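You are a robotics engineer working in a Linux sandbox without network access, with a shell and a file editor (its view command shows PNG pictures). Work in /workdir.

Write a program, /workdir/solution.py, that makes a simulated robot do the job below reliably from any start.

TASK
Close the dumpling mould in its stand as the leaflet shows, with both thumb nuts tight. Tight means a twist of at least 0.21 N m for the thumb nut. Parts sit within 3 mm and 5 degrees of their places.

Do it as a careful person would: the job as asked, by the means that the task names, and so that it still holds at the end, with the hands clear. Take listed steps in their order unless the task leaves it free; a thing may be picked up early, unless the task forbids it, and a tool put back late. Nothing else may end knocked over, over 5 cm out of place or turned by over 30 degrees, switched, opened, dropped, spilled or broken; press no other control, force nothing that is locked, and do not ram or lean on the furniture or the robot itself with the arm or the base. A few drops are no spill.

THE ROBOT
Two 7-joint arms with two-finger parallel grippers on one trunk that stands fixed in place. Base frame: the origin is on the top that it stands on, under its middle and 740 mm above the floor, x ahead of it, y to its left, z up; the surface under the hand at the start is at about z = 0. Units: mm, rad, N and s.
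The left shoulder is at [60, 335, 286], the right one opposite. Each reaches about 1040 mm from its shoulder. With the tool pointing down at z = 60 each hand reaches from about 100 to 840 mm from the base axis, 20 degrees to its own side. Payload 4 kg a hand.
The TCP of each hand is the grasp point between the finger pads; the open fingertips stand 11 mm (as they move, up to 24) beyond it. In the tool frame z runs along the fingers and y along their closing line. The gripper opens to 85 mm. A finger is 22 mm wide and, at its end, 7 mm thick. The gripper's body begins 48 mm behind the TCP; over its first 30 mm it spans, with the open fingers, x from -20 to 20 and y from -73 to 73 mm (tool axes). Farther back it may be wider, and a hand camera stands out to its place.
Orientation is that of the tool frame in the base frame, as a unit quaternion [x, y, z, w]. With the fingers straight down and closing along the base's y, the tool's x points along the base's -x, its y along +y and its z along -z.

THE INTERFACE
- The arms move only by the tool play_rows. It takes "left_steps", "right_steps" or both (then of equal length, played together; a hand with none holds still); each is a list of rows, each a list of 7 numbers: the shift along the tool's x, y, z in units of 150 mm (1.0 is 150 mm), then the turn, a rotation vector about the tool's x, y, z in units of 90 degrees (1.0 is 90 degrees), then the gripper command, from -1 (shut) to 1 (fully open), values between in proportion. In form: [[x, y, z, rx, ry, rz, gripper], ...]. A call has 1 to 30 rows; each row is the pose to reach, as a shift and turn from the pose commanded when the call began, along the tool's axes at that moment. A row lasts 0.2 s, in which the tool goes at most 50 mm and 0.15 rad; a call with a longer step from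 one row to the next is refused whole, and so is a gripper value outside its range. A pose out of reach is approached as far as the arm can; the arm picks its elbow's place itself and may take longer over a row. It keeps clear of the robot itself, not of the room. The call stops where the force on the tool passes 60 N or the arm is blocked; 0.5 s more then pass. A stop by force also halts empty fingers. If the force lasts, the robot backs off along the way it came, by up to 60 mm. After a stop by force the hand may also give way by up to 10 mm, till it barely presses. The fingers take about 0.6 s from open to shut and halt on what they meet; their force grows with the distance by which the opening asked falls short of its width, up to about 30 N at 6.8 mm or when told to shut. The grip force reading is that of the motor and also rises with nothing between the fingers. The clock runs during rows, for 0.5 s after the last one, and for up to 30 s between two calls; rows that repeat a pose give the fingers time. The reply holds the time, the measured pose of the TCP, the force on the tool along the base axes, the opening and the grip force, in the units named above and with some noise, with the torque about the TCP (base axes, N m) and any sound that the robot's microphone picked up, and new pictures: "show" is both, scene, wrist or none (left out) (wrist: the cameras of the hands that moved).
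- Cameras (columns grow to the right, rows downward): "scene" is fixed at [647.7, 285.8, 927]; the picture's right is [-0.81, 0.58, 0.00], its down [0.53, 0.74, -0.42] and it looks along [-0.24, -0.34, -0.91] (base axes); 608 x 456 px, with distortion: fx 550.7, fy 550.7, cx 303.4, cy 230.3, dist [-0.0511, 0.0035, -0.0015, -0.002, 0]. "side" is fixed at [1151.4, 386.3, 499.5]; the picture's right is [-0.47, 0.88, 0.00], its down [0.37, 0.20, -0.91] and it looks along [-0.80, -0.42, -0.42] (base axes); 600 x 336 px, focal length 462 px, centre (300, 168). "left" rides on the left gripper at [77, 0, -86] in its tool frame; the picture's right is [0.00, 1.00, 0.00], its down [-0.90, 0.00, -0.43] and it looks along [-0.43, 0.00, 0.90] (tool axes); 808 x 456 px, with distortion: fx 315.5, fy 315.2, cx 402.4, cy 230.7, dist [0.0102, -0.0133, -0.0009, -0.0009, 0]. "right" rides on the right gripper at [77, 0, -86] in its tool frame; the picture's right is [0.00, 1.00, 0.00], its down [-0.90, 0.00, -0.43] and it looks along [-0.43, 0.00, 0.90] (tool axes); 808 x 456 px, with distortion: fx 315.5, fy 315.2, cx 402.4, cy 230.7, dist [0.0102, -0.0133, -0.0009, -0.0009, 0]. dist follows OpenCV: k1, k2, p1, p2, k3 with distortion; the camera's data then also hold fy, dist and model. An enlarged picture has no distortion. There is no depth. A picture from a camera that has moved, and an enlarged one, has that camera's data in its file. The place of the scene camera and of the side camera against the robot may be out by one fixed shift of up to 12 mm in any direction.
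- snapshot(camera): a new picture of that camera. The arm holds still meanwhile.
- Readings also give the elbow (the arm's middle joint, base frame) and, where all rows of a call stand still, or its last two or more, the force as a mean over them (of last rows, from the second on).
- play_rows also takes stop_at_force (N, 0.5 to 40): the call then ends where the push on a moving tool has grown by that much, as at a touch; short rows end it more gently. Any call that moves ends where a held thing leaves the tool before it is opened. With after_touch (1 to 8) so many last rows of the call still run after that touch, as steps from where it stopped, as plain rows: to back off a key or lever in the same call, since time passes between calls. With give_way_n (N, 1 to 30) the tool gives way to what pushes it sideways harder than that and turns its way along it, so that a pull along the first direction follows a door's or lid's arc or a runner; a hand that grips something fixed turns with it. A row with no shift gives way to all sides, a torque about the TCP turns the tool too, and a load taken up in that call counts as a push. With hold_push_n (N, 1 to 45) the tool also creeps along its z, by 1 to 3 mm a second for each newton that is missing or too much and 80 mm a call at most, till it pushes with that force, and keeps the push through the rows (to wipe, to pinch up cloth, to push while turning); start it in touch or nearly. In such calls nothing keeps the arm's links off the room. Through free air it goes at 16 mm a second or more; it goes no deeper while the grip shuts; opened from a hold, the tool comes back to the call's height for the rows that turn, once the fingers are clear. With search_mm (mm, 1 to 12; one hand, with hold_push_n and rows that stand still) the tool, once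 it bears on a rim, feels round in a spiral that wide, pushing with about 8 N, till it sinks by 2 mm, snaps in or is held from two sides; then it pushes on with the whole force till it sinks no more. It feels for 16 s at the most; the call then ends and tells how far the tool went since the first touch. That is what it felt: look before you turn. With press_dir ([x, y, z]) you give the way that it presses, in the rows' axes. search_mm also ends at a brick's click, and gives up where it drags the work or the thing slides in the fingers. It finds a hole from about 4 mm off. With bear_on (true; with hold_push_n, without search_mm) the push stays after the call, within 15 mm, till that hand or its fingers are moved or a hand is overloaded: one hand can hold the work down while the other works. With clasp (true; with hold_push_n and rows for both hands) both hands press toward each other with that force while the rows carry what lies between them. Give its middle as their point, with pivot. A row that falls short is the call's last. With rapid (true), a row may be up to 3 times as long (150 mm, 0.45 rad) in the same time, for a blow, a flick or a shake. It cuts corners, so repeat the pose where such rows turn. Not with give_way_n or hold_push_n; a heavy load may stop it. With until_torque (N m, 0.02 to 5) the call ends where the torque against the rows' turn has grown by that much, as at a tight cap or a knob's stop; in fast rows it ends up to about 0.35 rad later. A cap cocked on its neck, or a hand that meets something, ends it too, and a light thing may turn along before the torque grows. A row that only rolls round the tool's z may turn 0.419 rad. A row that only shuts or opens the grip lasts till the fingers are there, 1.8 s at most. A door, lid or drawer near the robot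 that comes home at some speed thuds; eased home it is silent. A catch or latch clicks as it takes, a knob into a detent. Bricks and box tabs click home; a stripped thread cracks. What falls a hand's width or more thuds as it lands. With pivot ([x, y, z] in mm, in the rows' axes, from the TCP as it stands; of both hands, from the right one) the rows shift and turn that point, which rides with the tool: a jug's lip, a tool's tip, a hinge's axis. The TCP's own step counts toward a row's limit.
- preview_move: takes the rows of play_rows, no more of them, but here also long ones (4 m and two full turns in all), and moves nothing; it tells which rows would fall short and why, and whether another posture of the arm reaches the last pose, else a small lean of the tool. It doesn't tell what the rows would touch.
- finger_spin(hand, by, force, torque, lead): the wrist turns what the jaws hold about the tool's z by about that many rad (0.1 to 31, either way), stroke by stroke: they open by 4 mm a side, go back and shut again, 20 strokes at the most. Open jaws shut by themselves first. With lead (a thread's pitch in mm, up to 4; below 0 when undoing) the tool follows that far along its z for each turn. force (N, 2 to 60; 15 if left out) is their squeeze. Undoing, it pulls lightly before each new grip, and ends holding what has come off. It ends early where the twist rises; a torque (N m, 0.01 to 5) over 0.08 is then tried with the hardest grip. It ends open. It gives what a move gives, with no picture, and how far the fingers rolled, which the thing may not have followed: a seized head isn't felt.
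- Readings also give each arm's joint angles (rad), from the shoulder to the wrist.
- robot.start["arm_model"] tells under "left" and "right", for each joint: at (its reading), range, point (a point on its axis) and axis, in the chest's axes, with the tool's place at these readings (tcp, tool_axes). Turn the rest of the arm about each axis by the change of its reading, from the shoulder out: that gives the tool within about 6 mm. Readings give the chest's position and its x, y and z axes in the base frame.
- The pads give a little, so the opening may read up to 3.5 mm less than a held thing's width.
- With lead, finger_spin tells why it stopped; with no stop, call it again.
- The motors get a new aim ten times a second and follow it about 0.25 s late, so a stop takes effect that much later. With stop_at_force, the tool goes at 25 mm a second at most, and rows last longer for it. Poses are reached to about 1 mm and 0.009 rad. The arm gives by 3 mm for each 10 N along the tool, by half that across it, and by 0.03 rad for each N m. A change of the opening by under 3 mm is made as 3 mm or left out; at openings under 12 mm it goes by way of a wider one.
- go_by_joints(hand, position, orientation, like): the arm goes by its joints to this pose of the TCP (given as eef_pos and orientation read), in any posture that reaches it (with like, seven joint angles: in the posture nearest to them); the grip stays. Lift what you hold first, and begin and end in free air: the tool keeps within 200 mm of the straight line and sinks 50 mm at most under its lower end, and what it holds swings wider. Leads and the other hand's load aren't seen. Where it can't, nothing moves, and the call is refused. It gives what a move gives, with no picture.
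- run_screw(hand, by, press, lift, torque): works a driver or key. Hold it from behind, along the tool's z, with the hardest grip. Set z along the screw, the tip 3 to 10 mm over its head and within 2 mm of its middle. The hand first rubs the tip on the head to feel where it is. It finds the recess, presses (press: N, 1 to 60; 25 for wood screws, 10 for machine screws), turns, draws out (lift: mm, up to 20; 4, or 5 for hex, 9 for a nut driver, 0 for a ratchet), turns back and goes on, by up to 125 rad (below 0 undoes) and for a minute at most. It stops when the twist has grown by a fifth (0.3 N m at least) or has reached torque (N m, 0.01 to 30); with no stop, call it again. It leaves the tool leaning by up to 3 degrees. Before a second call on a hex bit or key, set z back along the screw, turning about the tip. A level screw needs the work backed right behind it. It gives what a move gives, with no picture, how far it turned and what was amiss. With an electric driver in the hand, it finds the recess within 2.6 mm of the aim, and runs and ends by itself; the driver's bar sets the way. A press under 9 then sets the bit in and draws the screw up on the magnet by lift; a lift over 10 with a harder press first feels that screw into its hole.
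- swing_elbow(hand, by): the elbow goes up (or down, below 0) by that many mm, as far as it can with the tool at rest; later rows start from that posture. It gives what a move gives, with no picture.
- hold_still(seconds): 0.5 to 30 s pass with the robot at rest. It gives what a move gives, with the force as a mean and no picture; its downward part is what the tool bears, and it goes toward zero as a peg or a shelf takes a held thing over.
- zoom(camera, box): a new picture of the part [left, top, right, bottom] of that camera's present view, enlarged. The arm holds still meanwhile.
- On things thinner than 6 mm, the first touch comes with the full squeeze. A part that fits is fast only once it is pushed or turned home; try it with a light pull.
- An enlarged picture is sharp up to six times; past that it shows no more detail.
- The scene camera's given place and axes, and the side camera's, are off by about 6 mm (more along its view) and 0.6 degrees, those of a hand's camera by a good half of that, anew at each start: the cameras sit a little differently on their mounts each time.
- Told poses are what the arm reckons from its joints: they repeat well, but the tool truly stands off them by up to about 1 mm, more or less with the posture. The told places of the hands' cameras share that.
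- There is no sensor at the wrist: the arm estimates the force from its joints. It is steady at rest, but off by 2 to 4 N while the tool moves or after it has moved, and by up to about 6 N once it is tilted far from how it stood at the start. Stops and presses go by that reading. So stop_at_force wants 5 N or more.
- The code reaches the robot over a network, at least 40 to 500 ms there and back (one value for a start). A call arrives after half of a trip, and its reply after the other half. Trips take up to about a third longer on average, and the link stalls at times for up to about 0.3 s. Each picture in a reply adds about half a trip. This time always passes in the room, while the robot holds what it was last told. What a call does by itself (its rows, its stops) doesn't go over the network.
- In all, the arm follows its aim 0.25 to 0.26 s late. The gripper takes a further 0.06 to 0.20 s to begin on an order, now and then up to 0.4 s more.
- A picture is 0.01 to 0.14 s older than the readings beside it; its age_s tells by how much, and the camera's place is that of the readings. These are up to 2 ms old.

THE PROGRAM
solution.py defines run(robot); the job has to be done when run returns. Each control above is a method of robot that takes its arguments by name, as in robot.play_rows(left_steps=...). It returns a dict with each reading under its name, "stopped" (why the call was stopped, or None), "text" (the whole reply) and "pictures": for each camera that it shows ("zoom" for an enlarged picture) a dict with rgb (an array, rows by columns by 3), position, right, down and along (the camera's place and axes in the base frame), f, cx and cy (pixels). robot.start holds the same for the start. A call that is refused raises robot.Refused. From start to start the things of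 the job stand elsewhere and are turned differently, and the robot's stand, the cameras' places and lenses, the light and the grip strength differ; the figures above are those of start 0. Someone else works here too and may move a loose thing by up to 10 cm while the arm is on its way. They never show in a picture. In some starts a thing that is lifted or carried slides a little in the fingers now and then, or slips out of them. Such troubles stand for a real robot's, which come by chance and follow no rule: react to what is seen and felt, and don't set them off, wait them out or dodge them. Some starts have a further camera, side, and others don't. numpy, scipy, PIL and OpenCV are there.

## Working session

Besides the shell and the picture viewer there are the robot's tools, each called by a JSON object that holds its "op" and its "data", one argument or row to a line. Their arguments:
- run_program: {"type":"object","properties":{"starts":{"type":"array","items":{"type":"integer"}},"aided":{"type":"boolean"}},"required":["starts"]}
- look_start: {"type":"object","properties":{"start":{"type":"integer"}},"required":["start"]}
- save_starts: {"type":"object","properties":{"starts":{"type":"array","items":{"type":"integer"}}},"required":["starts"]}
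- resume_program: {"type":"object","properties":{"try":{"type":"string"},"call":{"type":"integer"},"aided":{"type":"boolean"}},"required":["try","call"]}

Start 0 reads:
t: 0.0
left_eef_pos: [436.0, 146.1, 245.4]
left_orientation: [0.0, 1.0, 0.0, 0.0]
left_force: [0.0, 0.0, 0.0]
left_ft_torque: [0.0, 0.0, 0.0]
left_finger_gap: 85.1
left_finger_force: 0.1
left_joint angles: [-0.04, 0.405, -0.693, 1.662, 0.276, 1.176, 2.423]
left_elbow: [221.9, 343.0, 674.0]
right_eef_pos: [422.9, -180.7, 346.0]
right_orientation: [0.001, 1.0, 0.001, 0.001]
right_force: [0.0, 0.0, 0.0]
right_ft_torque: [0.0, 0.0, 0.0]
right_finger_gap: 85.1
right_finger_force: 0.2
right_joint angles: [-0.293, 0.311, -0.93, 1.494, 0.25, 1.461, 2.499]
right_elbow: [176.1, -373.1, 688.0]
chest position: [0.1, -0.1, 285.8]
chest axes: [[1.0, -0.0004, 0.0], [0.0004, 1.0, 0.0], [0.0, 0.0, 1.0]]
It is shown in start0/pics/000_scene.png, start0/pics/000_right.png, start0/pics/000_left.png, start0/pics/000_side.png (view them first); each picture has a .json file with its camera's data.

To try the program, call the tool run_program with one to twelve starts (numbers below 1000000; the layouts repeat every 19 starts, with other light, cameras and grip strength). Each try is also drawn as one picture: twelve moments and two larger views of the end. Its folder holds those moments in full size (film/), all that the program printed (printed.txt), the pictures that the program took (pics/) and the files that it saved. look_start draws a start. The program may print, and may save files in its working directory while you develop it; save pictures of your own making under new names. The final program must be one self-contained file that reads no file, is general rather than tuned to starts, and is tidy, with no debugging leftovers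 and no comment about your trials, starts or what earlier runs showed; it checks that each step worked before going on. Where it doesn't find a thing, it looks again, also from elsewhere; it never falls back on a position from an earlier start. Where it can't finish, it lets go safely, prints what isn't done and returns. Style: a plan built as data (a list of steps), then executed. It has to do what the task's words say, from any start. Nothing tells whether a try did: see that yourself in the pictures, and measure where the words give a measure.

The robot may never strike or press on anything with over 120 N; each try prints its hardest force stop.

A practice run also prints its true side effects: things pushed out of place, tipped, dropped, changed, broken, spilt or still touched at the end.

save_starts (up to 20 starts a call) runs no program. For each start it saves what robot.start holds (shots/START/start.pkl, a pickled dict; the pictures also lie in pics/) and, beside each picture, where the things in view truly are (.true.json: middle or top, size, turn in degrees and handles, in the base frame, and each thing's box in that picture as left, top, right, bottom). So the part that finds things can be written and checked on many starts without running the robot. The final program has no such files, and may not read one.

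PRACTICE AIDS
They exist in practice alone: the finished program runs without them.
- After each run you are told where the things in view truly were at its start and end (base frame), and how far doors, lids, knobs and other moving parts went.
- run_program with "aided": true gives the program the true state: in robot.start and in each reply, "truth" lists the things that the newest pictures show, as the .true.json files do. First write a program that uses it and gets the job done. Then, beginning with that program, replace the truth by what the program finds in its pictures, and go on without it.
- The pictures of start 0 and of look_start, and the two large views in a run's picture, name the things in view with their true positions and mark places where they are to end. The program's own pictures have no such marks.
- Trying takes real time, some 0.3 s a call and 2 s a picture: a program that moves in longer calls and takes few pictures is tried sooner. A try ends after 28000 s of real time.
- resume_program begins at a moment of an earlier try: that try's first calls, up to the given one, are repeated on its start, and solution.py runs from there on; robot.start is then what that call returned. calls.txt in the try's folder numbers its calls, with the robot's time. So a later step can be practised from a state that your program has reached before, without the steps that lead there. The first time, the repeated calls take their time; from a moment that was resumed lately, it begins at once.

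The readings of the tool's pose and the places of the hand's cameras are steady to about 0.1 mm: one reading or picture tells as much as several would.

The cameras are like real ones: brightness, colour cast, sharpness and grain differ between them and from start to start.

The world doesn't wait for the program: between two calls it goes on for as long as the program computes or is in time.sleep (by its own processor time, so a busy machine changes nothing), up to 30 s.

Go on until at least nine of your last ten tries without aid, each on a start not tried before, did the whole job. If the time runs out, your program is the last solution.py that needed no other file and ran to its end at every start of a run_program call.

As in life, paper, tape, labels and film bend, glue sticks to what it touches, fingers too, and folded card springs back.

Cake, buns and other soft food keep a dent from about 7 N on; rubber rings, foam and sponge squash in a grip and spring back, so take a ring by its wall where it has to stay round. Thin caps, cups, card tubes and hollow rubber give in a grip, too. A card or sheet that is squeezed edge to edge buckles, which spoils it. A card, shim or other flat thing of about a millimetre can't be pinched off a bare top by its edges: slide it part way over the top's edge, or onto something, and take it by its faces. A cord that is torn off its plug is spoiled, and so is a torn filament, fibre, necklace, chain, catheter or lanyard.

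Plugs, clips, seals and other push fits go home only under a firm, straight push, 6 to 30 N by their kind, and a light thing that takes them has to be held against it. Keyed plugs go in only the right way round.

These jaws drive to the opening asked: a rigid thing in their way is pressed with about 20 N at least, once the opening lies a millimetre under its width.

```bash
cd /workdir; ls -laR . | head -50; for f in start0/pics/*.json; do echo $f; cat $f; echo; done; nproc; free -g; python3 -c "import cv2, numpy, scipy; print(cv2.__version__, numpy.__version__, scipy.__version__)"
```

```text
.:
total 16
drwxr-xr-x  4 agent agent 4096 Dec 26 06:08 .
drwxr-xr-x 22 root  root  4096 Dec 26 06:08 ..
drwxr-xr-x  2 agent agent 4096 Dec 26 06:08 pics
drwxr-xr-x  3 agent agent 4096 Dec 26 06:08 start0

./pics:
total 8
drwxr-xr-x 2 agent agent 4096 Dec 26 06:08 .
drwxr-xr-x 4 agent agent 4096 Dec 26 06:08 ..

./start0:
total 12
drwxr-xr-x 3 agent agent 4096 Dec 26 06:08 .
drwxr-xr-x 4 agent agent 4096 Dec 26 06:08 ..
drwxr-xr-x 2 agent agent 4096 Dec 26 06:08 pics

./start0/pics:
total 1692
drwxr-xr-x 2 agent agent   4096 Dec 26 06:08 .
drwxr-xr-x 3 agent agent   4096 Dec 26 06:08 ..
-rw-r--r-- 1 agent agent    274 Jan  1  1970 000_left.json
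-rw-r--r-- 1 agent agent 412782 Jan  1  1970 000_left.png
-rw-r--r-- 1 agent agent    274 Jan  1  1970 000_right.json
-rw-r--r-- 1 agent agent 570393 Jan  1  1970 000_right.png
-rw-r--r-- 1 agent agent    273 Jan  1  1970 000_scene.json
-rw-r--r-- 1 agent agent 430258 Jan  1  1970 000_scene.png
-rw-r--r-- 1 agent agent    195 Jan  1  1970 000_side.json
-rw-r--r-- 1 agent agent 286711 Jan  1  1970 000_side.png
start0/pics/000_left.json
{"position": [359.6, 146.6, 331.5], "right": [0.0021, 1.0, -0.0003], "down": [0.9026, -0.0017, 0.4304], "along": [0.4304, -0.0012, -0.9027], "f": 315.5, "cx": 402.4, "cy": 230.7, "fy": 315.2, "dist": [0.0102, -0.0133, -0.0009, -0.0009, 0], "model": "radial", "age_s": 0.049}
start0/pics/000_right.json
{"position": [346.7, -180.6, 432.7], "right": [0.0023, 1.0, 0.0011], "down": [0.9019, -0.0026, 0.4318], "along": [0.4318, -0.0001, -0.9019], "f": 315.5, "cx": 402.4, "cy": 230.7, "fy": 315.2, "dist": [0.0102, -0.0133, -0.0009, -0.0009, 0], "model": "radial", "age_s": 0.027}
start0/pics/000_scene.json
{"position": [647.7, 285.8, 927.0], "right": [-0.8128, 0.5826, 0.0], "down": [0.5297, 0.739, -0.4162], "along": [-0.2425, -0.3383, -0.9093], "f": 550.7, "cx": 303.4, "cy": 230.3, "fy": 550.7, "dist": [-0.0511, 0.0035, -0.0015, -0.002, 0], "model": "radial", "age_s": 0.035}
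start0/pics/000_side.json
{"position": [1151.4, 386.3, 499.5], "right": [-0.468, 0.8837, 0.0], "down": [0.3749, 0.1985, -0.9056], "along": [-0.8003, -0.4238, -0.4242], "f": 461.6, "cx": 300.0, "cy": 168.0, "age_s": 0.052}
2
               total        used        free      shared  buff/cache   available
Mem:               3           0           3           0           0           3
Swap:              0           0           0
4.12.0 2.3.5 1.16.1
```

View /workdir/start0/pics/000_scene.png

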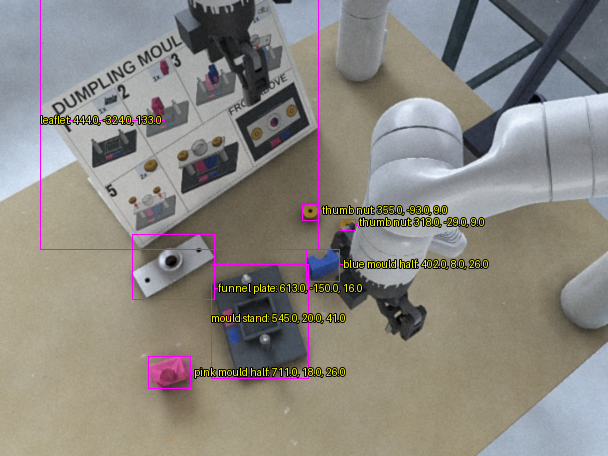

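View /workdir/start0/pics/000_left.png

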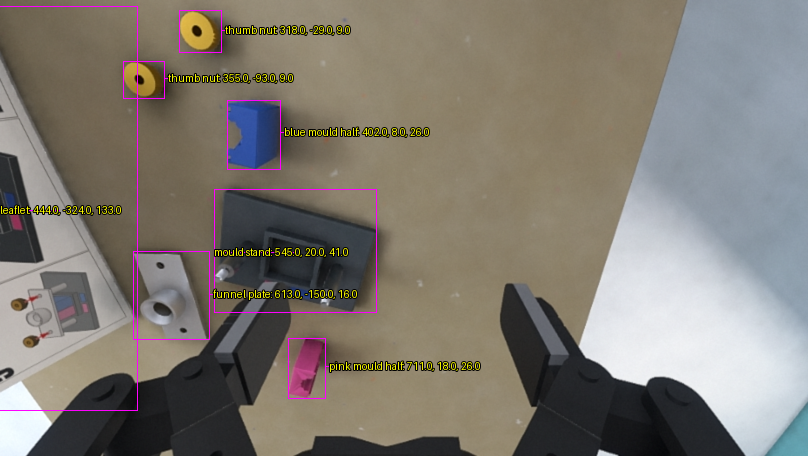

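View /workdir/start0/pics/000_right.png

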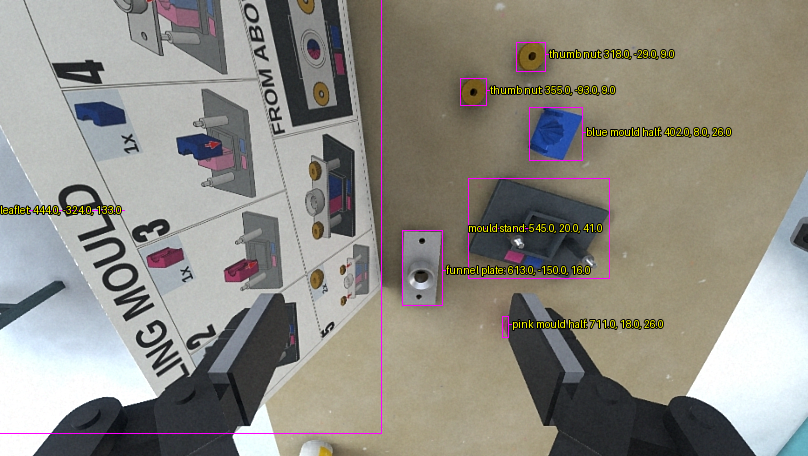

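View /workdir/start0/pics/000_side.png

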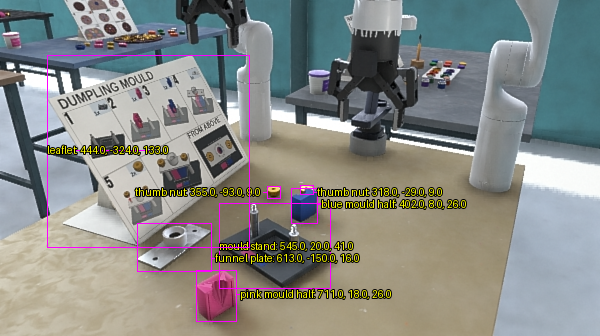

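{"op": "save_starts", "data": {
  "starts": [0,1,2,3,4,5,6,7,8,9,10,11,12,13,14,15,16,17,18]
}}

```text
shots/0: start.pkl, pics/000_scene.true.json, pics/000_right.true.json, pics/000_left.true.json, pics/000_side.true.json
shots/1: start.pkl, pics/000_scene.true.json, pics/000_right.true.json, pics/000_left.true.json, pics/000_side.true.json
shots/2: start.pkl, pics/000_scene.true.json, pics/000_right.true.json, pics/000_left.true.json, pics/000_side.true.json
shots/3: start.pkl, pics/000_scene.true.json, pics/000_right.true.json, pics/000_left.true.json, pics/000_side.true.json
shots/4: start.pkl, pics/000_scene.true.json, pics/000_right.true.json, pics/000_left.true.json, pics/000_side.true.json
shots/5: start.pkl, pics/000_scene.true.json, pics/000_right.true.json, pics/000_left.true.json, pics/000_side.true.json
shots/6: start.pkl, pics/000_scene.true.json, pics/000_right.true.json, pics/000_left.true.json, pics/000_side.true.json
shots/7: start.pkl, pics/000_scene.true.json, pics/000_right.true.json, pics/000_left.true.json, pics/000_side.true.json
shots/8: start.pkl, pics/000_scene.true.json, pics/000_right.true.json, pics/000_left.true.json, pics/000_side.true.json
shots/9: start.pkl, pics/000_scene.true.json, pics/000_right.true.json, pics/000_left.true.json, pics/000_side.true.json
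shots/10: start.pkl, pics/000_scene.true.json, pics/000_right.true.json, pics/000_left.true.json, pics/000_side.true.json
shots/11: start.pkl, pics/000_scene.true.json, pics/000_right.true.json, pics/000_left.true.json, pics/000_side.true.json
shots/12: start.pkl, pics/000_scene.true.json, pics/000_right.true.json, pics/000_left.true.json, pics/000_side.true.json
shots/13: start.pkl, pics/000_scene.true.json, pics/000_right.true.json, pics/000_left.true.json, pics/000_side.true.json
shots/14: start.pkl, pics/000_scene.true.json, pics/000_right.true.json, pics/000_left.true.json, pics/000_side.true.json
shots/15: start.pkl, pics/000_scene.true.json, pics/000_right.true.json, pics/000_left.true.json, pics/000_side.true.json
shots/16: start.pkl, pics/000_scene.true.json, pics/000_right.true.json, pics/000_left.true.json, pics/000_side.true.json
shots/17: start.pkl, pics/000_scene.true.json, pics/000_right.true.json, pics/000_left.true.json, pics/000_side.true.json
shots/18: start.pkl, pics/000_scene.true.json, pics/000_right.true.json, pics/000_left.true.json, pics/000_side.true.json
```

```bash
cd /workdir; ls -R shots/0; cat shots/0/pics/000_scene.true.json; echo; python3 -c "
import pickle
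d=pickle.load(open('shots/0/start.pkl','rb'))
for k,v in d.items():
    if k=='pictures':
        for c,p in v.items(): print(c,{a:(b.shape if hasattr(b,'shape') and a=='rgb' else b) for a,b in p.items()})
    else: print(k,':',v)
"
```

```text
shots/0:
pics
start.pkl

shots/0/pics:
000_left.json
000_left.png
000_left.true.json
000_right.json
000_right.png
000_right.true.json
000_scene.json
000_scene.png
000_scene.true.json
000_side.json
000_side.png
000_side.true.json
{"time_s": 0.0, "things": [{"name": "mould stand", "centre": [545.0, 20.0, 41.0], "size": [170.0, 120.0, 82.0], "yaw": 73.0, "tilt": 0, "foot_top_z": [0.0, 82.0], "box": [211, 264, 308, 378]}, {"name": "pink mould half", "centre": [711.0, 18.0, 26.0], "size": [28.0, 52.0, 52.0], "yaw": 73.0, "tilt": 0, "foot_top_z": [0.0, 52.0], "box": [148, 356, 190, 388]}, {"name": "blue mould half", "centre": [402.0, 8.0, 26.0], "size": [26.0, 52.0, 52.0], "yaw": -103.0, "tilt": 0, "foot_top_z": [0.0, 52.0], "box": [306, 249, 339, 281]}, {"name": "funnel plate", "centre": [613.0, -150.0, 16.0], "size": [136.0, 56.0, 32.0], "yaw": 179.0, "tilt": 0, "foot_top_z": [0.0, 32.0], "box": [132, 234, 214, 299]}, {"name": "thumb nut", "centre": [355.0, -93.0, 9.0], "size": [30.0, 30.0, 17.0], "yaw": -91.0, "tilt": 0, "foot_top_z": [0.0, 17.0], "box": [302, 204, 318, 220]}, {"name": "thumb nut", "centre": [318.0, -29.0, 9.0], "size": [30.0, 30.0, 17.0], "yaw": 61.0, "tilt": 0, "foot_top_z": [0.0, 17.0], "box": [339, 219, 355, 230]}, {"name": "leaflet", "centre": [444.0, -324.0, 133.0], "size": [420.0, 193.0, 265.0], "yaw": -176.0, "tilt": 0, "foot_top_z": [0.0, 265.0], "box": [40, -5, 318, 249]}]}
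stopped : None
text : t: 0.0
left_eef_pos: [436.0, 146.1, 245.4]
left_orientation: [0.0, 1.0, 0.0, 0.0]
left_force: [0.0, 0.0, 0.0]
left_ft_torque: [0.0, 0.0, 0.0]
left_finger_gap: 85.1
left_finger_force: 0.1
left_joint angles: [-0.04, 0.405, -0.693, 1.662, 0.276, 1.176, 2.423]
left_elbow: [221.9, 343.0, 674.0]
right_eef_pos: [422.9, -180.7, 346.0]
right_orientation: [0.001, 1.0, 0.001, 0.001]
right_force: [0.0, 0.0, 0.0]
right_ft_torque: [0.0, 0.0, 0.0]
right_finger_gap: 85.1
right_finger_force: 0.2
right_joint angles: [-0.293, 0.311, -0.93, 1.494, 0.25, 1.461, 2.499]
right_elbow: [176.1, -373.1, 688.0]
chest position: [0.1, -0.1, 285.8]
chest axes: [[1.0, -0.0004, 0.0], [0.0004, 1.0, 0.0], [0.0, 0.0, 1.0]]
t : 0.0
left_eef_pos : [436.0, 146.1, 245.4]
left_orientation : [0.0, 1.0, 0.0, 0.0]
left_force : [0.0, 0.0, 0.0]
left_ft_torque : [0.0, 0.0, 0.0]
left_finger_gap : 85.1
left_finger_force : 0.1
left_joint angles : [-0.04, 0.405, -0.693, 1.662, 0.276, 1.176, 2.423]
left_elbow : [221.9, 343.0, 674.0]
right_eef_pos : [422.9, -180.7, 346.0]
right_orientation : [0.001, 1.0, 0.001, 0.001]
right_force : [0.0, 0.0, 0.0]
right_ft_torque : [0.0, 0.0, 0.0]
right_finger_gap : 85.1
right_finger_force : 0.2
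right_joint angles : [-0.293, 0.311, -0.93, 1.494, 0.25, 1.461, 2.499]
right_elbow : [176.1, -373.1, 688.0]
chest position : [0.1, -0.1, 285.8]
chest axes : [[1.0, -0.0004, 0.0], [0.0004, 1.0, 0.0], [0.0, 0.0, 1.0]]
scene {'position': array([647.7, 285.8, 927. ]), 'right': array([-0.8128,  0.5826,  0.    ]), 'down': array([ 0.5297,  0.739 , -0.4162]), 'along': array([-0.2425, -0.3383, -0.9093]), 'f': 550.7, 'cx': 303.4, 'cy': 230.3, 'fy': 550.7, 'dist': array([-0.0511,  0.0035, -0.0015, -0.002 ,  0.    ]), 'model': 'radial', 'age_s': 0.035, 'rgb': (456, 608, 3)}
right {'position': array([ 346.7, -180.6,  432.7]), 'right': array([0.0023, 1.    , 0.0011]), 'down': array([ 0.9019, -0.0026,  0.4318]), 'along': array([ 4.318e-01, -1.000e-04, -9.019e-01]), 'f': 315.5, 'cx': 402.4, 'cy': 230.7, 'fy': 315.2, 'dist': array([ 0.0102, -0.0133, -0.0009, -0.0009,  0.    ]), 'model': 'radial', 'age_s': 0.027, 'rgb': (456, 808, 3)}
left {'position': array([359.6, 146.6, 331.5]), 'right': array([ 2.1e-03,  1.0e+00, -3.0e-04]), 'down': array([ 0.9026, -0.0017,  0.4304]), 'along': array([ 0.4304, -0.0012, -0.9027]), 'f': 315.5, 'cx': 402.4, 'cy': 230.7, 'fy': 315.2, 'dist': array([ 0.0102, -0.0133, -0.0009, -0.0009,  0.    ]), 'model': 'radial', 'age_s': 0.049, 'rgb': (456, 808, 3)}
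side {'position': array([1151.4,  386.3,  499.5]), 'right': array([-0.468 ,  0.8837,  0.    ]), 'down': array([ 0.3749,  0.1985, -0.9056]), 'along': array([-0.8003, -0.4238, -0.4242]), 'f': 461.6, 'cx': 300.0, 'cy': 168.0, 'age_s': 0.052, 'rgb': (336, 600, 3)}
arm_model : {'left': {'at': [-0.03997, 0.40439, -0.69255, 1.6612, 0.27524, 1.17565, 2.42217], 'range': [[-3.05433, 3.05433], [-2.19911, 2.19911], [-3.05433, 3.05433], [0.03491, 2.53073], [-3.05433, 3.05433], [-2.04204, 2.04204], [-3.05433, 3.05433]], 'point': [[60.0, 330.0, -128.3], [59.8, 335.4, 0.0], [142.2, 345.0, 193.4], [221.4, 343.3, 388.5], [362.5, 211.4, 309.9], [435.9, 146.8, 269.1], [435.8, 146.5, 101.7]], 'axis': [[0.0, 0.0, -1.0], [-0.0399, 0.9992, 0.0], [0.3932, 0.0157, 0.9193], [0.5559, 0.7924, -0.2513], [0.6939, -0.6087, -0.3846], [0.6593, 0.7519, -0.0004], [0.0, -0.0005, -1.0]], 'slides': [False, False, False, False, False, False, False], 'tcp': [435.8, 146.5, -40.4], 'tool_axes': [[-1.0, 0.0004, 0.0], [0.0004, 1.0, -0.0005], [0.0, -0.0005, -1.0]]}, 'right': {'at': [-0.29287, 0.31032, -0.93044, 1.494, 0.24888, 1.46032, 2.49931], 'range': [[-3.05433, 3.05433], [-2.19911, 2.19911], [-3.05433, 3.05433], [0.03491, 2.53073], [-3.05433, 3.05433], [-2.04204, 2.04204], [-3.05433, 3.05433]], 'point': [[60.0, -330.0, -128.3], [58.4, -335.1, 0.0], [118.1, -359.8, 200.4], [176.0, -373.3, 402.3], [338.5, -244.3, 381.1], [422.7, -181.1, 369.6], [422.8, -180.8, 202.1]], 'axis': [[0.0, 0.0, 1.0], [0.2888, 0.9574, 0.0], [-0.2923, 0.0882, -0.9522], [-0.5585, 0.7925, 0.2448], [-0.7964, -0.5949, 0.1089], [-0.5984, 0.8012, 0.0], [-0.0011, -0.0009, 1.0]], 'slides': [False, False, False, False, False, False, False], 'tcp': [423.0, -180.7, 60.1], 'tool_axes': [[-1.0, 0.0007, -0.0011], [0.0007, 1.0, 0.0009], [0.0011, 0.0009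, -1.0]]}}
```

```bash
cd /workdir; python3 -c "
import pickle, json, glob
for s in range(19):
    d=pickle.load(open(f'shots/{s}/start.pkl','rb'))
    print('START',s, list(d['pictures']), 'L',d['left_eef_pos'],d['left_orientation'],'R',d['right_eef_pos'],d['right_orientation'], d['chest position'])
    print('  scene', d['pictures']['scene']['position'], d['pictures']['scene']['f'], 'hand f', d['pictures']['left']['f'], d['pictures']['left']['rgb'].shape)
    seen={}
    for f in glob.glob(f'shots/{s}/pics/*.true.json'):
        for t in json.load(open(f))['things']:
            seen[(t['name'],tuple(t['centre']))]=t
    for k,t in sorted(seen.items()): print('   ',t['name'],t['centre'],t['size'],t['yaw'],t['tilt'])
"
python3 -c "
import cv2, numpy as np
ims=[cv2.imread(f'/workdir/shots/{s}/pics/000_scene.png') for s in range(19)]
ims.append(np.zeros_like(ims[0]))
for i,im in enumerate(ims): cv2.putText(im,str(i),(5,25),0,1,(0,0,255),2)
for k in range(0,20,6):
    sub=ims[k:k+6]
    while len(sub)<6: sub.append(np.zeros_like(ims[0]))
    cv2.imwrite(f'/workdir/pics/m{k}.png', np.vstack([np.hstack(sub[:3]),np.hstack(sub[3:])]))
"
```

```text
START 0 ['scene', 'right', 'left', 'side'] L [436.0, 146.1, 245.4] [0.0, 1.0, 0.0, 0.0] R [422.9, -180.7, 346.0] [0.001, 1.0, 0.001, 0.001] [0.1, -0.1, 285.8]
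  scene [647.7 285.8 927. ] 550.7 hand f 315.5 (456, 808, 3)
    blue mould half [402.0, 8.0, 26.0] [26.0, 52.0, 52.0] -103.0 0
    funnel plate [613.0, -150.0, 16.0] [136.0, 56.0, 32.0] 179.0 0
    leaflet [444.0, -324.0, 133.0] [420.0, 193.0, 265.0] -176.0 0
    mould stand [545.0, 20.0, 41.0] [170.0, 120.0, 82.0] 73.0 0
    pink mould half [711.0, 18.0, 26.0] [28.0, 52.0, 52.0] 73.0 0
    thumb nut [318.0, -29.0, 9.0] [30.0, 30.0, 17.0] 61.0 0
    thumb nut [355.0, -93.0, 9.0] [30.0, 30.0, 17.0] -91.0 0
START 1 ['scene', 'right', 'left', 'side'] L [476.4, 261.7, 275.1] [0.0, 1.0, 0.001, 0.0] R [428.6, -167.0, 286.5] [0.0, 1.0, 0.0, 0.0] [-0.0, -0.2, 285.9]
  scene [  84.  -142.2  983.5] 421.9 hand f 315.5 (456, 808, 3)
    blue mould half [384.0, 194.0, 26.0] [26.0, 52.0, 52.0] -72.0 0
    funnel plate [345.0, 446.0, 16.0] [136.0, 56.0, 32.0] 82.0 0
    leaflet [627.0, 182.0, 133.0] [420.0, 193.0, 265.0] -92.0 0
    mould stand [278.0, 51.0, 41.0] [170.0, 120.0, 82.0] -109.0 0
    pink mould half [247.0, 301.0, 26.0] [28.0, 52.0, 52.0] -153.0 0
    thumb nut [265.0, -204.0, 9.0] [30.0, 30.0, 17.0] 109.0 0
    thumb nut [456.0, 65.0, 9.0] [30.0, 30.0, 17.0] 79.0 0
START 2 ['scene', 'right', 'left', 'side'] L [406.0, 216.5, 290.7] [0.0, 1.0, 0.0, 0.001] R [444.5, -117.6, 330.8] [0.0, 1.0, 0.0, 0.0] [0.0, 0.2, 286.0]
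  scene [145.2 -27.4 946.6] 461.8 hand f 315.5 (456, 808, 3)
    blue mould half [460.0, -106.0, 26.0] [26.0, 52.0, 52.0] 53.0 0
    funnel plate [444.0, 397.0, 16.0] [136.0, 56.0, 32.0] -167.0 0
    leaflet [678.0, 132.0, 133.0] [420.0, 193.0, 265.0] -92.0 0
    mould stand [272.0, 78.0, 41.0] [170.0, 120.0, 82.0] 156.0 0
    pink mould half [374.0, 215.0, 26.0] [28.0, 52.0, 52.0] -143.0 0
    thumb nut [468.0, 106.0, 9.0] [30.0, 30.0, 17.0] -77.0 0
    thumb nut [533.0, 36.0, 9.0] [30.0, 30.0, 17.0] -175.0 0
START 3 ['scene', 'right', 'left', 'side'] L [435.3, 148.2, 292.6] [0.001, 1.0, 0.0, 0.0] R [436.4, -144.9, 245.7] [0.001, 1.0, 0.0, 0.0] [-0.0, 0.1, 285.8]
  scene [669.3 210.6 926.1] 553.1 hand f 315.5 (456, 808, 3)
    blue mould half [224.0, -7.0, 26.0] [26.0, 52.0, 52.0] 23.0 0
    funnel plate [672.0, -104.0, 16.0] [136.0, 56.0, 32.0] 26.0 0
    leaflet [435.0, -339.0, 133.0] [420.0, 193.0, 265.0] -179.0 0
    mould stand [460.0, 40.0, 41.0] [170.0, 120.0, 82.0] -147.0 0
    pink mould half [630.0, 107.0, 26.0] [28.0, 52.0, 52.0] 120.0 0
    thumb nut [279.0, -67.0, 9.0] [30.0, 30.0, 17.0] -90.0 0
    thumb nut [305.0, -186.0, 9.0] [30.0, 30.0, 17.0] -116.0 0
START 4 ['scene', 'right', 'left', 'side'] L [429.3, 165.0, 330.8] [0.0, 1.0, 0.0, 0.0] R [427.6, -168.1, 291.2] [0.0, 1.0, 0.0, 0.0] [0.0, 0.2, 285.8]
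  scene [782.8 326.8 983.4] 580.9 hand f 315.5 (456, 808, 3)
    blue mould half [444.0, -143.0, 26.0] [26.0, 52.0, 52.0] -153.0 0
    funnel plate [844.0, -68.0, 16.0] [136.0, 56.0, 32.0] -123.0 0
    leaflet [593.0, -321.0, 133.0] [420.0, 193.0, 265.0] -177.0 0
    mould stand [515.0, 155.0, 41.0] [170.0, 120.0, 82.0] 139.0 0
    pink mould half [683.0, 20.0, 26.0] [28.0, 52.0, 52.0] 117.0 0
    thumb nut [519.0, -168.0, 9.0] [30.0, 30.0, 17.0] -90.0 0
    thumb nut [522.0, -120.0, 9.0] [30.0, 30.0, 17.0] 0.0 0
START 5 ['scene', 'right', 'left', 'side'] L [487.7, 240.2, 274.2] [0.0, 1.0, 0.0, 0.0] R [512.9, -179.9, 244.2] [0.0, 1.0, 0.001, 0.001] [-0.0, 0.1, 285.8]
  scene [689.8 329.8 949.9] 543.6 hand f 315.5 (456, 808, 3)
    blue mould half [315.0, 63.0, 26.0] [26.0, 52.0, 52.0] -158.0 0
    funnel plate [758.0, -100.0, 16.0] [136.0, 56.0, 32.0] -40.0 0
    leaflet [421.0, -280.0, 133.0] [420.0, 193.0, 265.0] 177.0 0
    mould stand [519.0, 105.0, 41.0] [170.0, 120.0, 82.0] 27.0 0
    pink mould half [723.0, 104.0, 26.0] [28.0, 52.0, 52.0] 73.0 0
    thumb nut [256.0, -30.0, 9.0] [30.0, 30.0, 17.0] 134.0 0
    thumb nut [529.0, -51.0, 9.0] [30.0, 30.0, 17.0] -129.0 0
START 6 ['scene', 'right', 'left', 'side'] L [424.8, 176.9, 289.2] [0.0, 1.0, 0.001, -0.001] R [496.5, -221.4, 277.1] [0.0, 1.0, 0.0, 0.001] [0.0, 0.0, 285.7]
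  scene [ 396.1 -234.8  942.9] 492.7 hand f 315.5 (456, 808, 3)
    blue mould half [560.0, 38.0, 26.0] [26.0, 52.0, 52.0] 118.0 0
    funnel plate [173.0, 107.0, 16.0] [136.0, 56.0, 32.0] 121.0 0
    leaflet [414.0, 334.0, 133.0] [420.0, 193.0, 265.0] -1.0 0
    mould stand [365.0, -50.0, 41.0] [170.0, 120.0, 82.0] 129.0 0
    pink mould half [160.0, -61.0, 26.0] [28.0, 52.0, 52.0] -90.0 0
    thumb nut [586.0, -71.0, 9.0] [30.0, 30.0, 17.0] 63.0 0
    thumb nut [681.0, 36.0, 9.0] [30.0, 30.0, 17.0] -4.0 0
START 7 ['scene', 'right', 'left', 'side'] L [436.3, 145.0, 336.6] [0.0, 1.0, 0.0, -0.001] R [421.6, -184.2, 329.9] [0.0, 1.0, 0.001, 0.001] [-0.2, 0.0, 285.7]
  scene [143.8 -68.3 925.6] 572.8 hand f 315.5 (456, 808, 3)
    blue mould half [388.0, -97.0, 26.0] [26.0, 52.0, 52.0] -132.0 0
    funnel plate [501.0, 304.0, 16.0] [136.0, 56.0, 32.0] -95.0 0
    leaflet [673.0, 112.0, 133.0] [420.0, 193.0, 265.0] -83.0 0
    mould stand [357.0, 66.0, 41.0] [170.0, 120.0, 82.0] 76.0 0
    pink mould half [273.0, 244.0, 26.0] [28.0, 52.0, 52.0] 179.0 0
    thumb nut [500.0, -63.0, 9.0] [30.0, 30.0, 17.0] -89.0 0
    thumb nut [517.0, -138.0, 9.0] [30.0, 30.0, 17.0] 173.0 0
START 8 ['scene', 'right', 'left', 'side'] L [413.9, 201.1, 322.4] [0.0, 1.0, 0.0, 0.001] R [437.8, -139.3, 289.7] [-0.004, 1.0, -0.001, 0.002] [-0.1, 0.1, 285.8]
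  scene [641.9 262.5 939.5] 541.1 hand f 315.5 (456, 808, 3)
    blue mould half [239.0, -40.0, 26.0] [26.0, 52.0, 52.0] 96.0 0
    funnel plate [521.0, -132.0, 16.0] [136.0, 56.0, 32.0] 162.0 0
    leaflet [475.0, -314.0, 133.0] [420.0, 193.0, 265.0] 178.0 0
    mould stand [491.0, 95.0, 41.0] [170.0, 120.0, 82.0] -89.0 0
    pink mould half [646.0, -63.0, 26.0] [28.0, 52.0, 52.0] 94.0 0
    thumb nut [180.0, 22.0, 9.0] [30.0, 30.0, 17.0] -90.0 0
    thumb nut [221.0, -167.0, 9.0] [30.0, 30.0, 17.0] 26.0 0
START 9 ['scene', 'right', 'left', 'side'] L [475.1, 327.5, 256.4] [0.0, 1.0, -0.001, 0.001] R [441.8, -127.7, 293.5] [0.0, 1.0, 0.001, 0.001] [-0.1, -0.0, 285.9]
  scene [449.   12.5 995.1] 432.5 hand f 315.5 (456, 808, 3)
    blue mould half [489.0, -151.0, 26.0] [26.0, 52.0, 52.0] 31.0 0
    funnel plate [496.0, 289.0, 16.0] [136.0, 56.0, 32.0] 84.0 0
    leaflet [667.0, -11.0, 133.0] [420.0, 193.0, 265.0] -90.0 0
    mould stand [271.0, 81.0, 41.0] [170.0, 120.0, 82.0] 164.0 0
    pink mould half [302.0, 207.0, 26.0] [28.0, 52.0, 52.0] -164.0 0
    thumb nut [428.0, 185.0, 9.0] [30.0, 30.0, 17.0] -170.0 0
    thumb nut [443.0, -38.0, 9.0] [30.0, 30.0, 17.0] 107.0 0
START 10 ['scene', 'right', 'left', 'side'] L [418.8, 190.1, 342.1] [0.0, 1.0, 0.0, 0.002] R [439.3, -135.9, 307.9] [0.001, 1.0, 0.0, 0.001] [-0.2, -0.3, 285.8]
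  scene [ 532.6  535.3 1231.7] 580.9 hand f 315.5 (456, 808, 3)
    blue mould half [431.0, -102.0, 26.0] [26.0, 52.0, 52.0] -47.0 0
    funnel plate [787.0, 100.0, 16.0] [136.0, 56.0, 32.0] -84.0 0
    leaflet [511.0, -261.0, 133.0] [420.0, 193.0, 265.0] 178.0 0
    mould stand [428.0, 92.0, 41.0] [170.0, 120.0, 82.0] -29.0 0
    pink mould half [592.0, 106.0, 26.0] [28.0, 52.0, 52.0] 81.0 0
    thumb nut [232.0, 41.0, 9.0] [30.0, 30.0, 17.0] 138.0 0
    thumb nut [457.0, -32.0, 9.0] [30.0, 30.0, 17.0] 179.0 0
START 11 ['scene', 'right', 'left', 'side'] L [495.6, 223.4, 274.7] [0.0, 1.0, 0.0, 0.0] R [439.7, -137.3, 328.7] [0.001, 1.0, 0.001, 0.001] [0.1, -0.1, 285.9]
  scene [254.1 247.3 961.6] 485.1 hand f 315.5 (456, 808, 3)
    blue mould half [511.0, -88.0, 26.0] [26.0, 52.0, 52.0] 76.0 0
    funnel plate [681.0, -78.0, 16.0] [136.0, 56.0, 32.0] 150.0 0
    leaflet [432.0, -275.0, 133.0] [420.0, 193.0, 265.0] -174.0 0
    mould stand [390.0, 139.0, 41.0] [170.0, 120.0, 82.0] 166.0 0
    pink mould half [575.0, 70.0, 26.0] [28.0, 52.0, 52.0] 105.0 0
    thumb nut [282.0, -94.0, 9.0] [30.0, 30.0, 17.0] -68.0 0
    thumb nut [372.0, -115.0, 9.0] [30.0, 30.0, 17.0] -54.0 0
START 12 ['scene', 'right', 'left', 'side'] L [500.0, 213.3, 269.3] [0.001, 1.0, 0.0, 0.001] R [497.0, -219.2, 262.5] [0.0, 1.0, 0.0, 0.0] [0.0, -0.1, 285.8]
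  scene [ -56.1   49.6 1309.3] 580.9 hand f 315.5 (456, 808, 3)
    blue mould half [480.0, -69.0, 26.0] [26.0, 52.0, 52.0] -103.0 0
    funnel plate [348.0, 405.0, 16.0] [136.0, 56.0, 32.0] -17.0 0
    leaflet [680.0, 150.0, 133.0] [420.0, 193.0, 265.0] -87.0 0
    mould stand [325.0, 59.0, 41.0] [170.0, 120.0, 82.0] 110.0 0
    pink mould half [337.0, 204.0, 26.0] [28.0, 52.0, 52.0] -144.0 0
    thumb nut [433.0, -234.0, 9.0] [30.0, 30.0, 17.0] 80.0 0
    thumb nut [486.0, 52.0, 9.0] [30.0, 30.0, 17.0] 103.0 0
START 13 ['scene', 'right', 'left', 'side'] L [409.5, 208.6, 311.8] [0.0, 1.0, 0.0, 0.0] R [438.9, -137.5, 289.8] [0.0, 1.0, 0.0, 0.0] [-0.1, 0.0, 285.8]
  scene [ 28.4 158.7 994.7] 510.2 hand f 315.5 (456, 808, 3)
    blue mould half [306.0, -130.0, 26.0] [26.0, 52.0, 52.0] 137.0 0
    funnel plate [415.0, 301.0, 16.0] [136.0, 56.0, 32.0] -153.0 0
    leaflet [633.0, 216.0, 133.0] [420.0, 193.0, 265.0] -91.0 0
    mould stand [226.0, 140.0, 41.0] [170.0, 120.0, 82.0] -14.0 0
    pink mould half [270.0, 324.0, 26.0] [28.0, 52.0, 52.0] 174.0 0
    thumb nut [295.0, 2.0, 9.0] [30.0, 30.0, 17.0] 123.0 0
    thumb nut [366.0, -14.0, 9.0] [30.0, 30.0, 17.0] 172.0 0
START 14 ['scene', 'right', 'left', 'side'] L [414.2, 198.9, 324.9] [0.001, 1.0, -0.001, 0.0] R [433.9, -152.7, 272.4] [0.0, 1.0, -0.001, 0.001] [-0.1, 0.1, 285.9]
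  scene [ 41.9 -39.4 956.2] 463.7 hand f 315.5 (456, 808, 3)
    blue mould half [397.0, -141.0, 26.0] [26.0, 52.0, 52.0] -27.0 0
    funnel plate [433.0, 227.0, 16.0] [136.0, 56.0, 32.0] 111.0 0
    leaflet [631.0, -8.0, 133.0] [420.0, 193.0, 265.0] -94.0 0
    mould stand [210.0, 36.0, 41.0] [170.0, 120.0, 82.0] -67.0 0
    pink mould half [163.0, 202.0, 26.0] [28.0, 52.0, 52.0] -167.0 0
    thumb nut [343.0, 140.0, 9.0] [30.0, 30.0, 17.0] 57.0 0
    thumb nut [463.0, -13.0, 9.0] [30.0, 30.0, 17.0] 131.0 0
START 15 ['scene', 'right', 'left', 'side'] L [489.5, 236.1, 310.7] [0.0, 1.0, 0.0, 0.0] R [440.4, -131.7, 315.0] [0.0, 1.0, 0.0, 0.0] [-0.1, 0.1, 285.7]
  scene [262.  270.2 968.5] 507.8 hand f 315.5 (456, 808, 3)
    blue mould half [347.0, 158.0, 26.0] [26.0, 52.0, 52.0] 178.0 0
    funnel plate [446.0, -80.0, 16.0] [136.0, 56.0, 32.0] 16.0 0
    leaflet [458.0, -274.0, 133.0] [420.0, 193.0, 265.0] -179.0 0
    mould stand [658.0, -89.0, 41.0] [170.0, 120.0, 82.0] 179.0 0
    pink mould half [570.0, 38.0, 26.0] [28.0, 52.0, 52.0] 103.0 0
    thumb nut [209.0, 61.0, 9.0] [30.0, 30.0, 17.0] -35.0 0
    thumb nut [493.0, 216.0, 9.0] [30.0, 30.0, 17.0] 9.0 0
START 16 ['scene', 'right', 'left', 'side'] L [436.2, 145.1, 258.1] [0.001, 1.0, 0.0, 0.0] R [420.2, -186.2, 312.2] [0.0, 1.0, 0.0, 0.0] [0.0, 0.0, 285.9]
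  scene [173.3 100.4 979.2] 441.1 hand f 315.5 (456, 808, 3)
    blue mould half [406.0, -126.0, 26.0] [26.0, 52.0, 52.0] -26.0 0
    funnel plate [449.0, 370.0, 16.0] [136.0, 56.0, 32.0] 4.0 0
    leaflet [663.0, 114.0, 133.0] [420.0, 193.0, 265.0] -94.0 0
    mould stand [426.0, 44.0, 41.0] [170.0, 120.0, 82.0] 102.0 0
    pink mould half [406.0, 225.0, 26.0] [28.0, 52.0, 52.0] -173.0 0
    thumb nut [227.0, 68.0, 9.0] [30.0, 30.0, 17.0] -22.0 0
    thumb nut [285.0, 79.0, 9.0] [30.0, 30.0, 17.0] 94.0 0
START 17 ['scene', 'right', 'left', 'side'] L [457.2, 293.7, 253.1] [0.0, 1.0, 0.0, 0.0] R [427.0, -171.4, 316.9] [0.0, 1.0, -0.001, 0.001] [-0.1, 0.3, 285.8]
  scene [457.   13.5 986.3] 561.8 hand f 315.5 (456, 808, 3)
    blue mould half [430.0, -96.0, 26.0] [26.0, 52.0, 52.0] 160.0 0
    funnel plate [430.0, 338.0, 16.0] [136.0, 56.0, 32.0] 107.0 0
    leaflet [662.0, 221.0, 133.0] [420.0, 193.0, 265.0] -93.0 0
    mould stand [303.0, 141.0, 41.0] [170.0, 120.0, 82.0] -7.0 0
    pink mould half [254.0, 318.0, 26.0] [28.0, 52.0, 52.0] -131.0 0
    thumb nut [298.0, 22.0, 9.0] [30.0, 30.0, 17.0] -133.0 0
    thumb nut [507.0, -1.0, 9.0] [30.0, 30.0, 17.0] 72.0 0
START 18 ['scene', 'right', 'left', 'side'] L [439.0, 135.1, 351.7] [0.001, 1.0, 0.0, -0.001] R [430.7, -162.6, 328.9] [-0.003, 1.0, 0.0, 0.002] [-0.1, -0.0, 285.9]
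  scene [ 24.8  79.2 997.5] 410.2 hand f 315.5 (456, 808, 3)
    blue mould half [190.0, 176.0, 26.0] [26.0, 52.0, 52.0] -2.0 0
    funnel plate [475.0, 286.0, 16.0] [136.0, 56.0, 32.0] -80.0 0
    leaflet [693.0, 158.0, 133.0] [420.0, 193.0, 265.0] -91.0 0
    mould stand [249.0, -24.0, 41.0] [170.0, 120.0, 82.0] 149.0 0
    pink mould half [392.0, 194.0, 26.0] [28.0, 52.0, 52.0] 175.0 0
    thumb nut [422.0, -138.0, 9.0] [30.0, 30.0, 17.0] 154.0 0
    thumb nut [490.0, 63.0, 9.0] [30.0, 30.0, 17.0] 169.0 0
```

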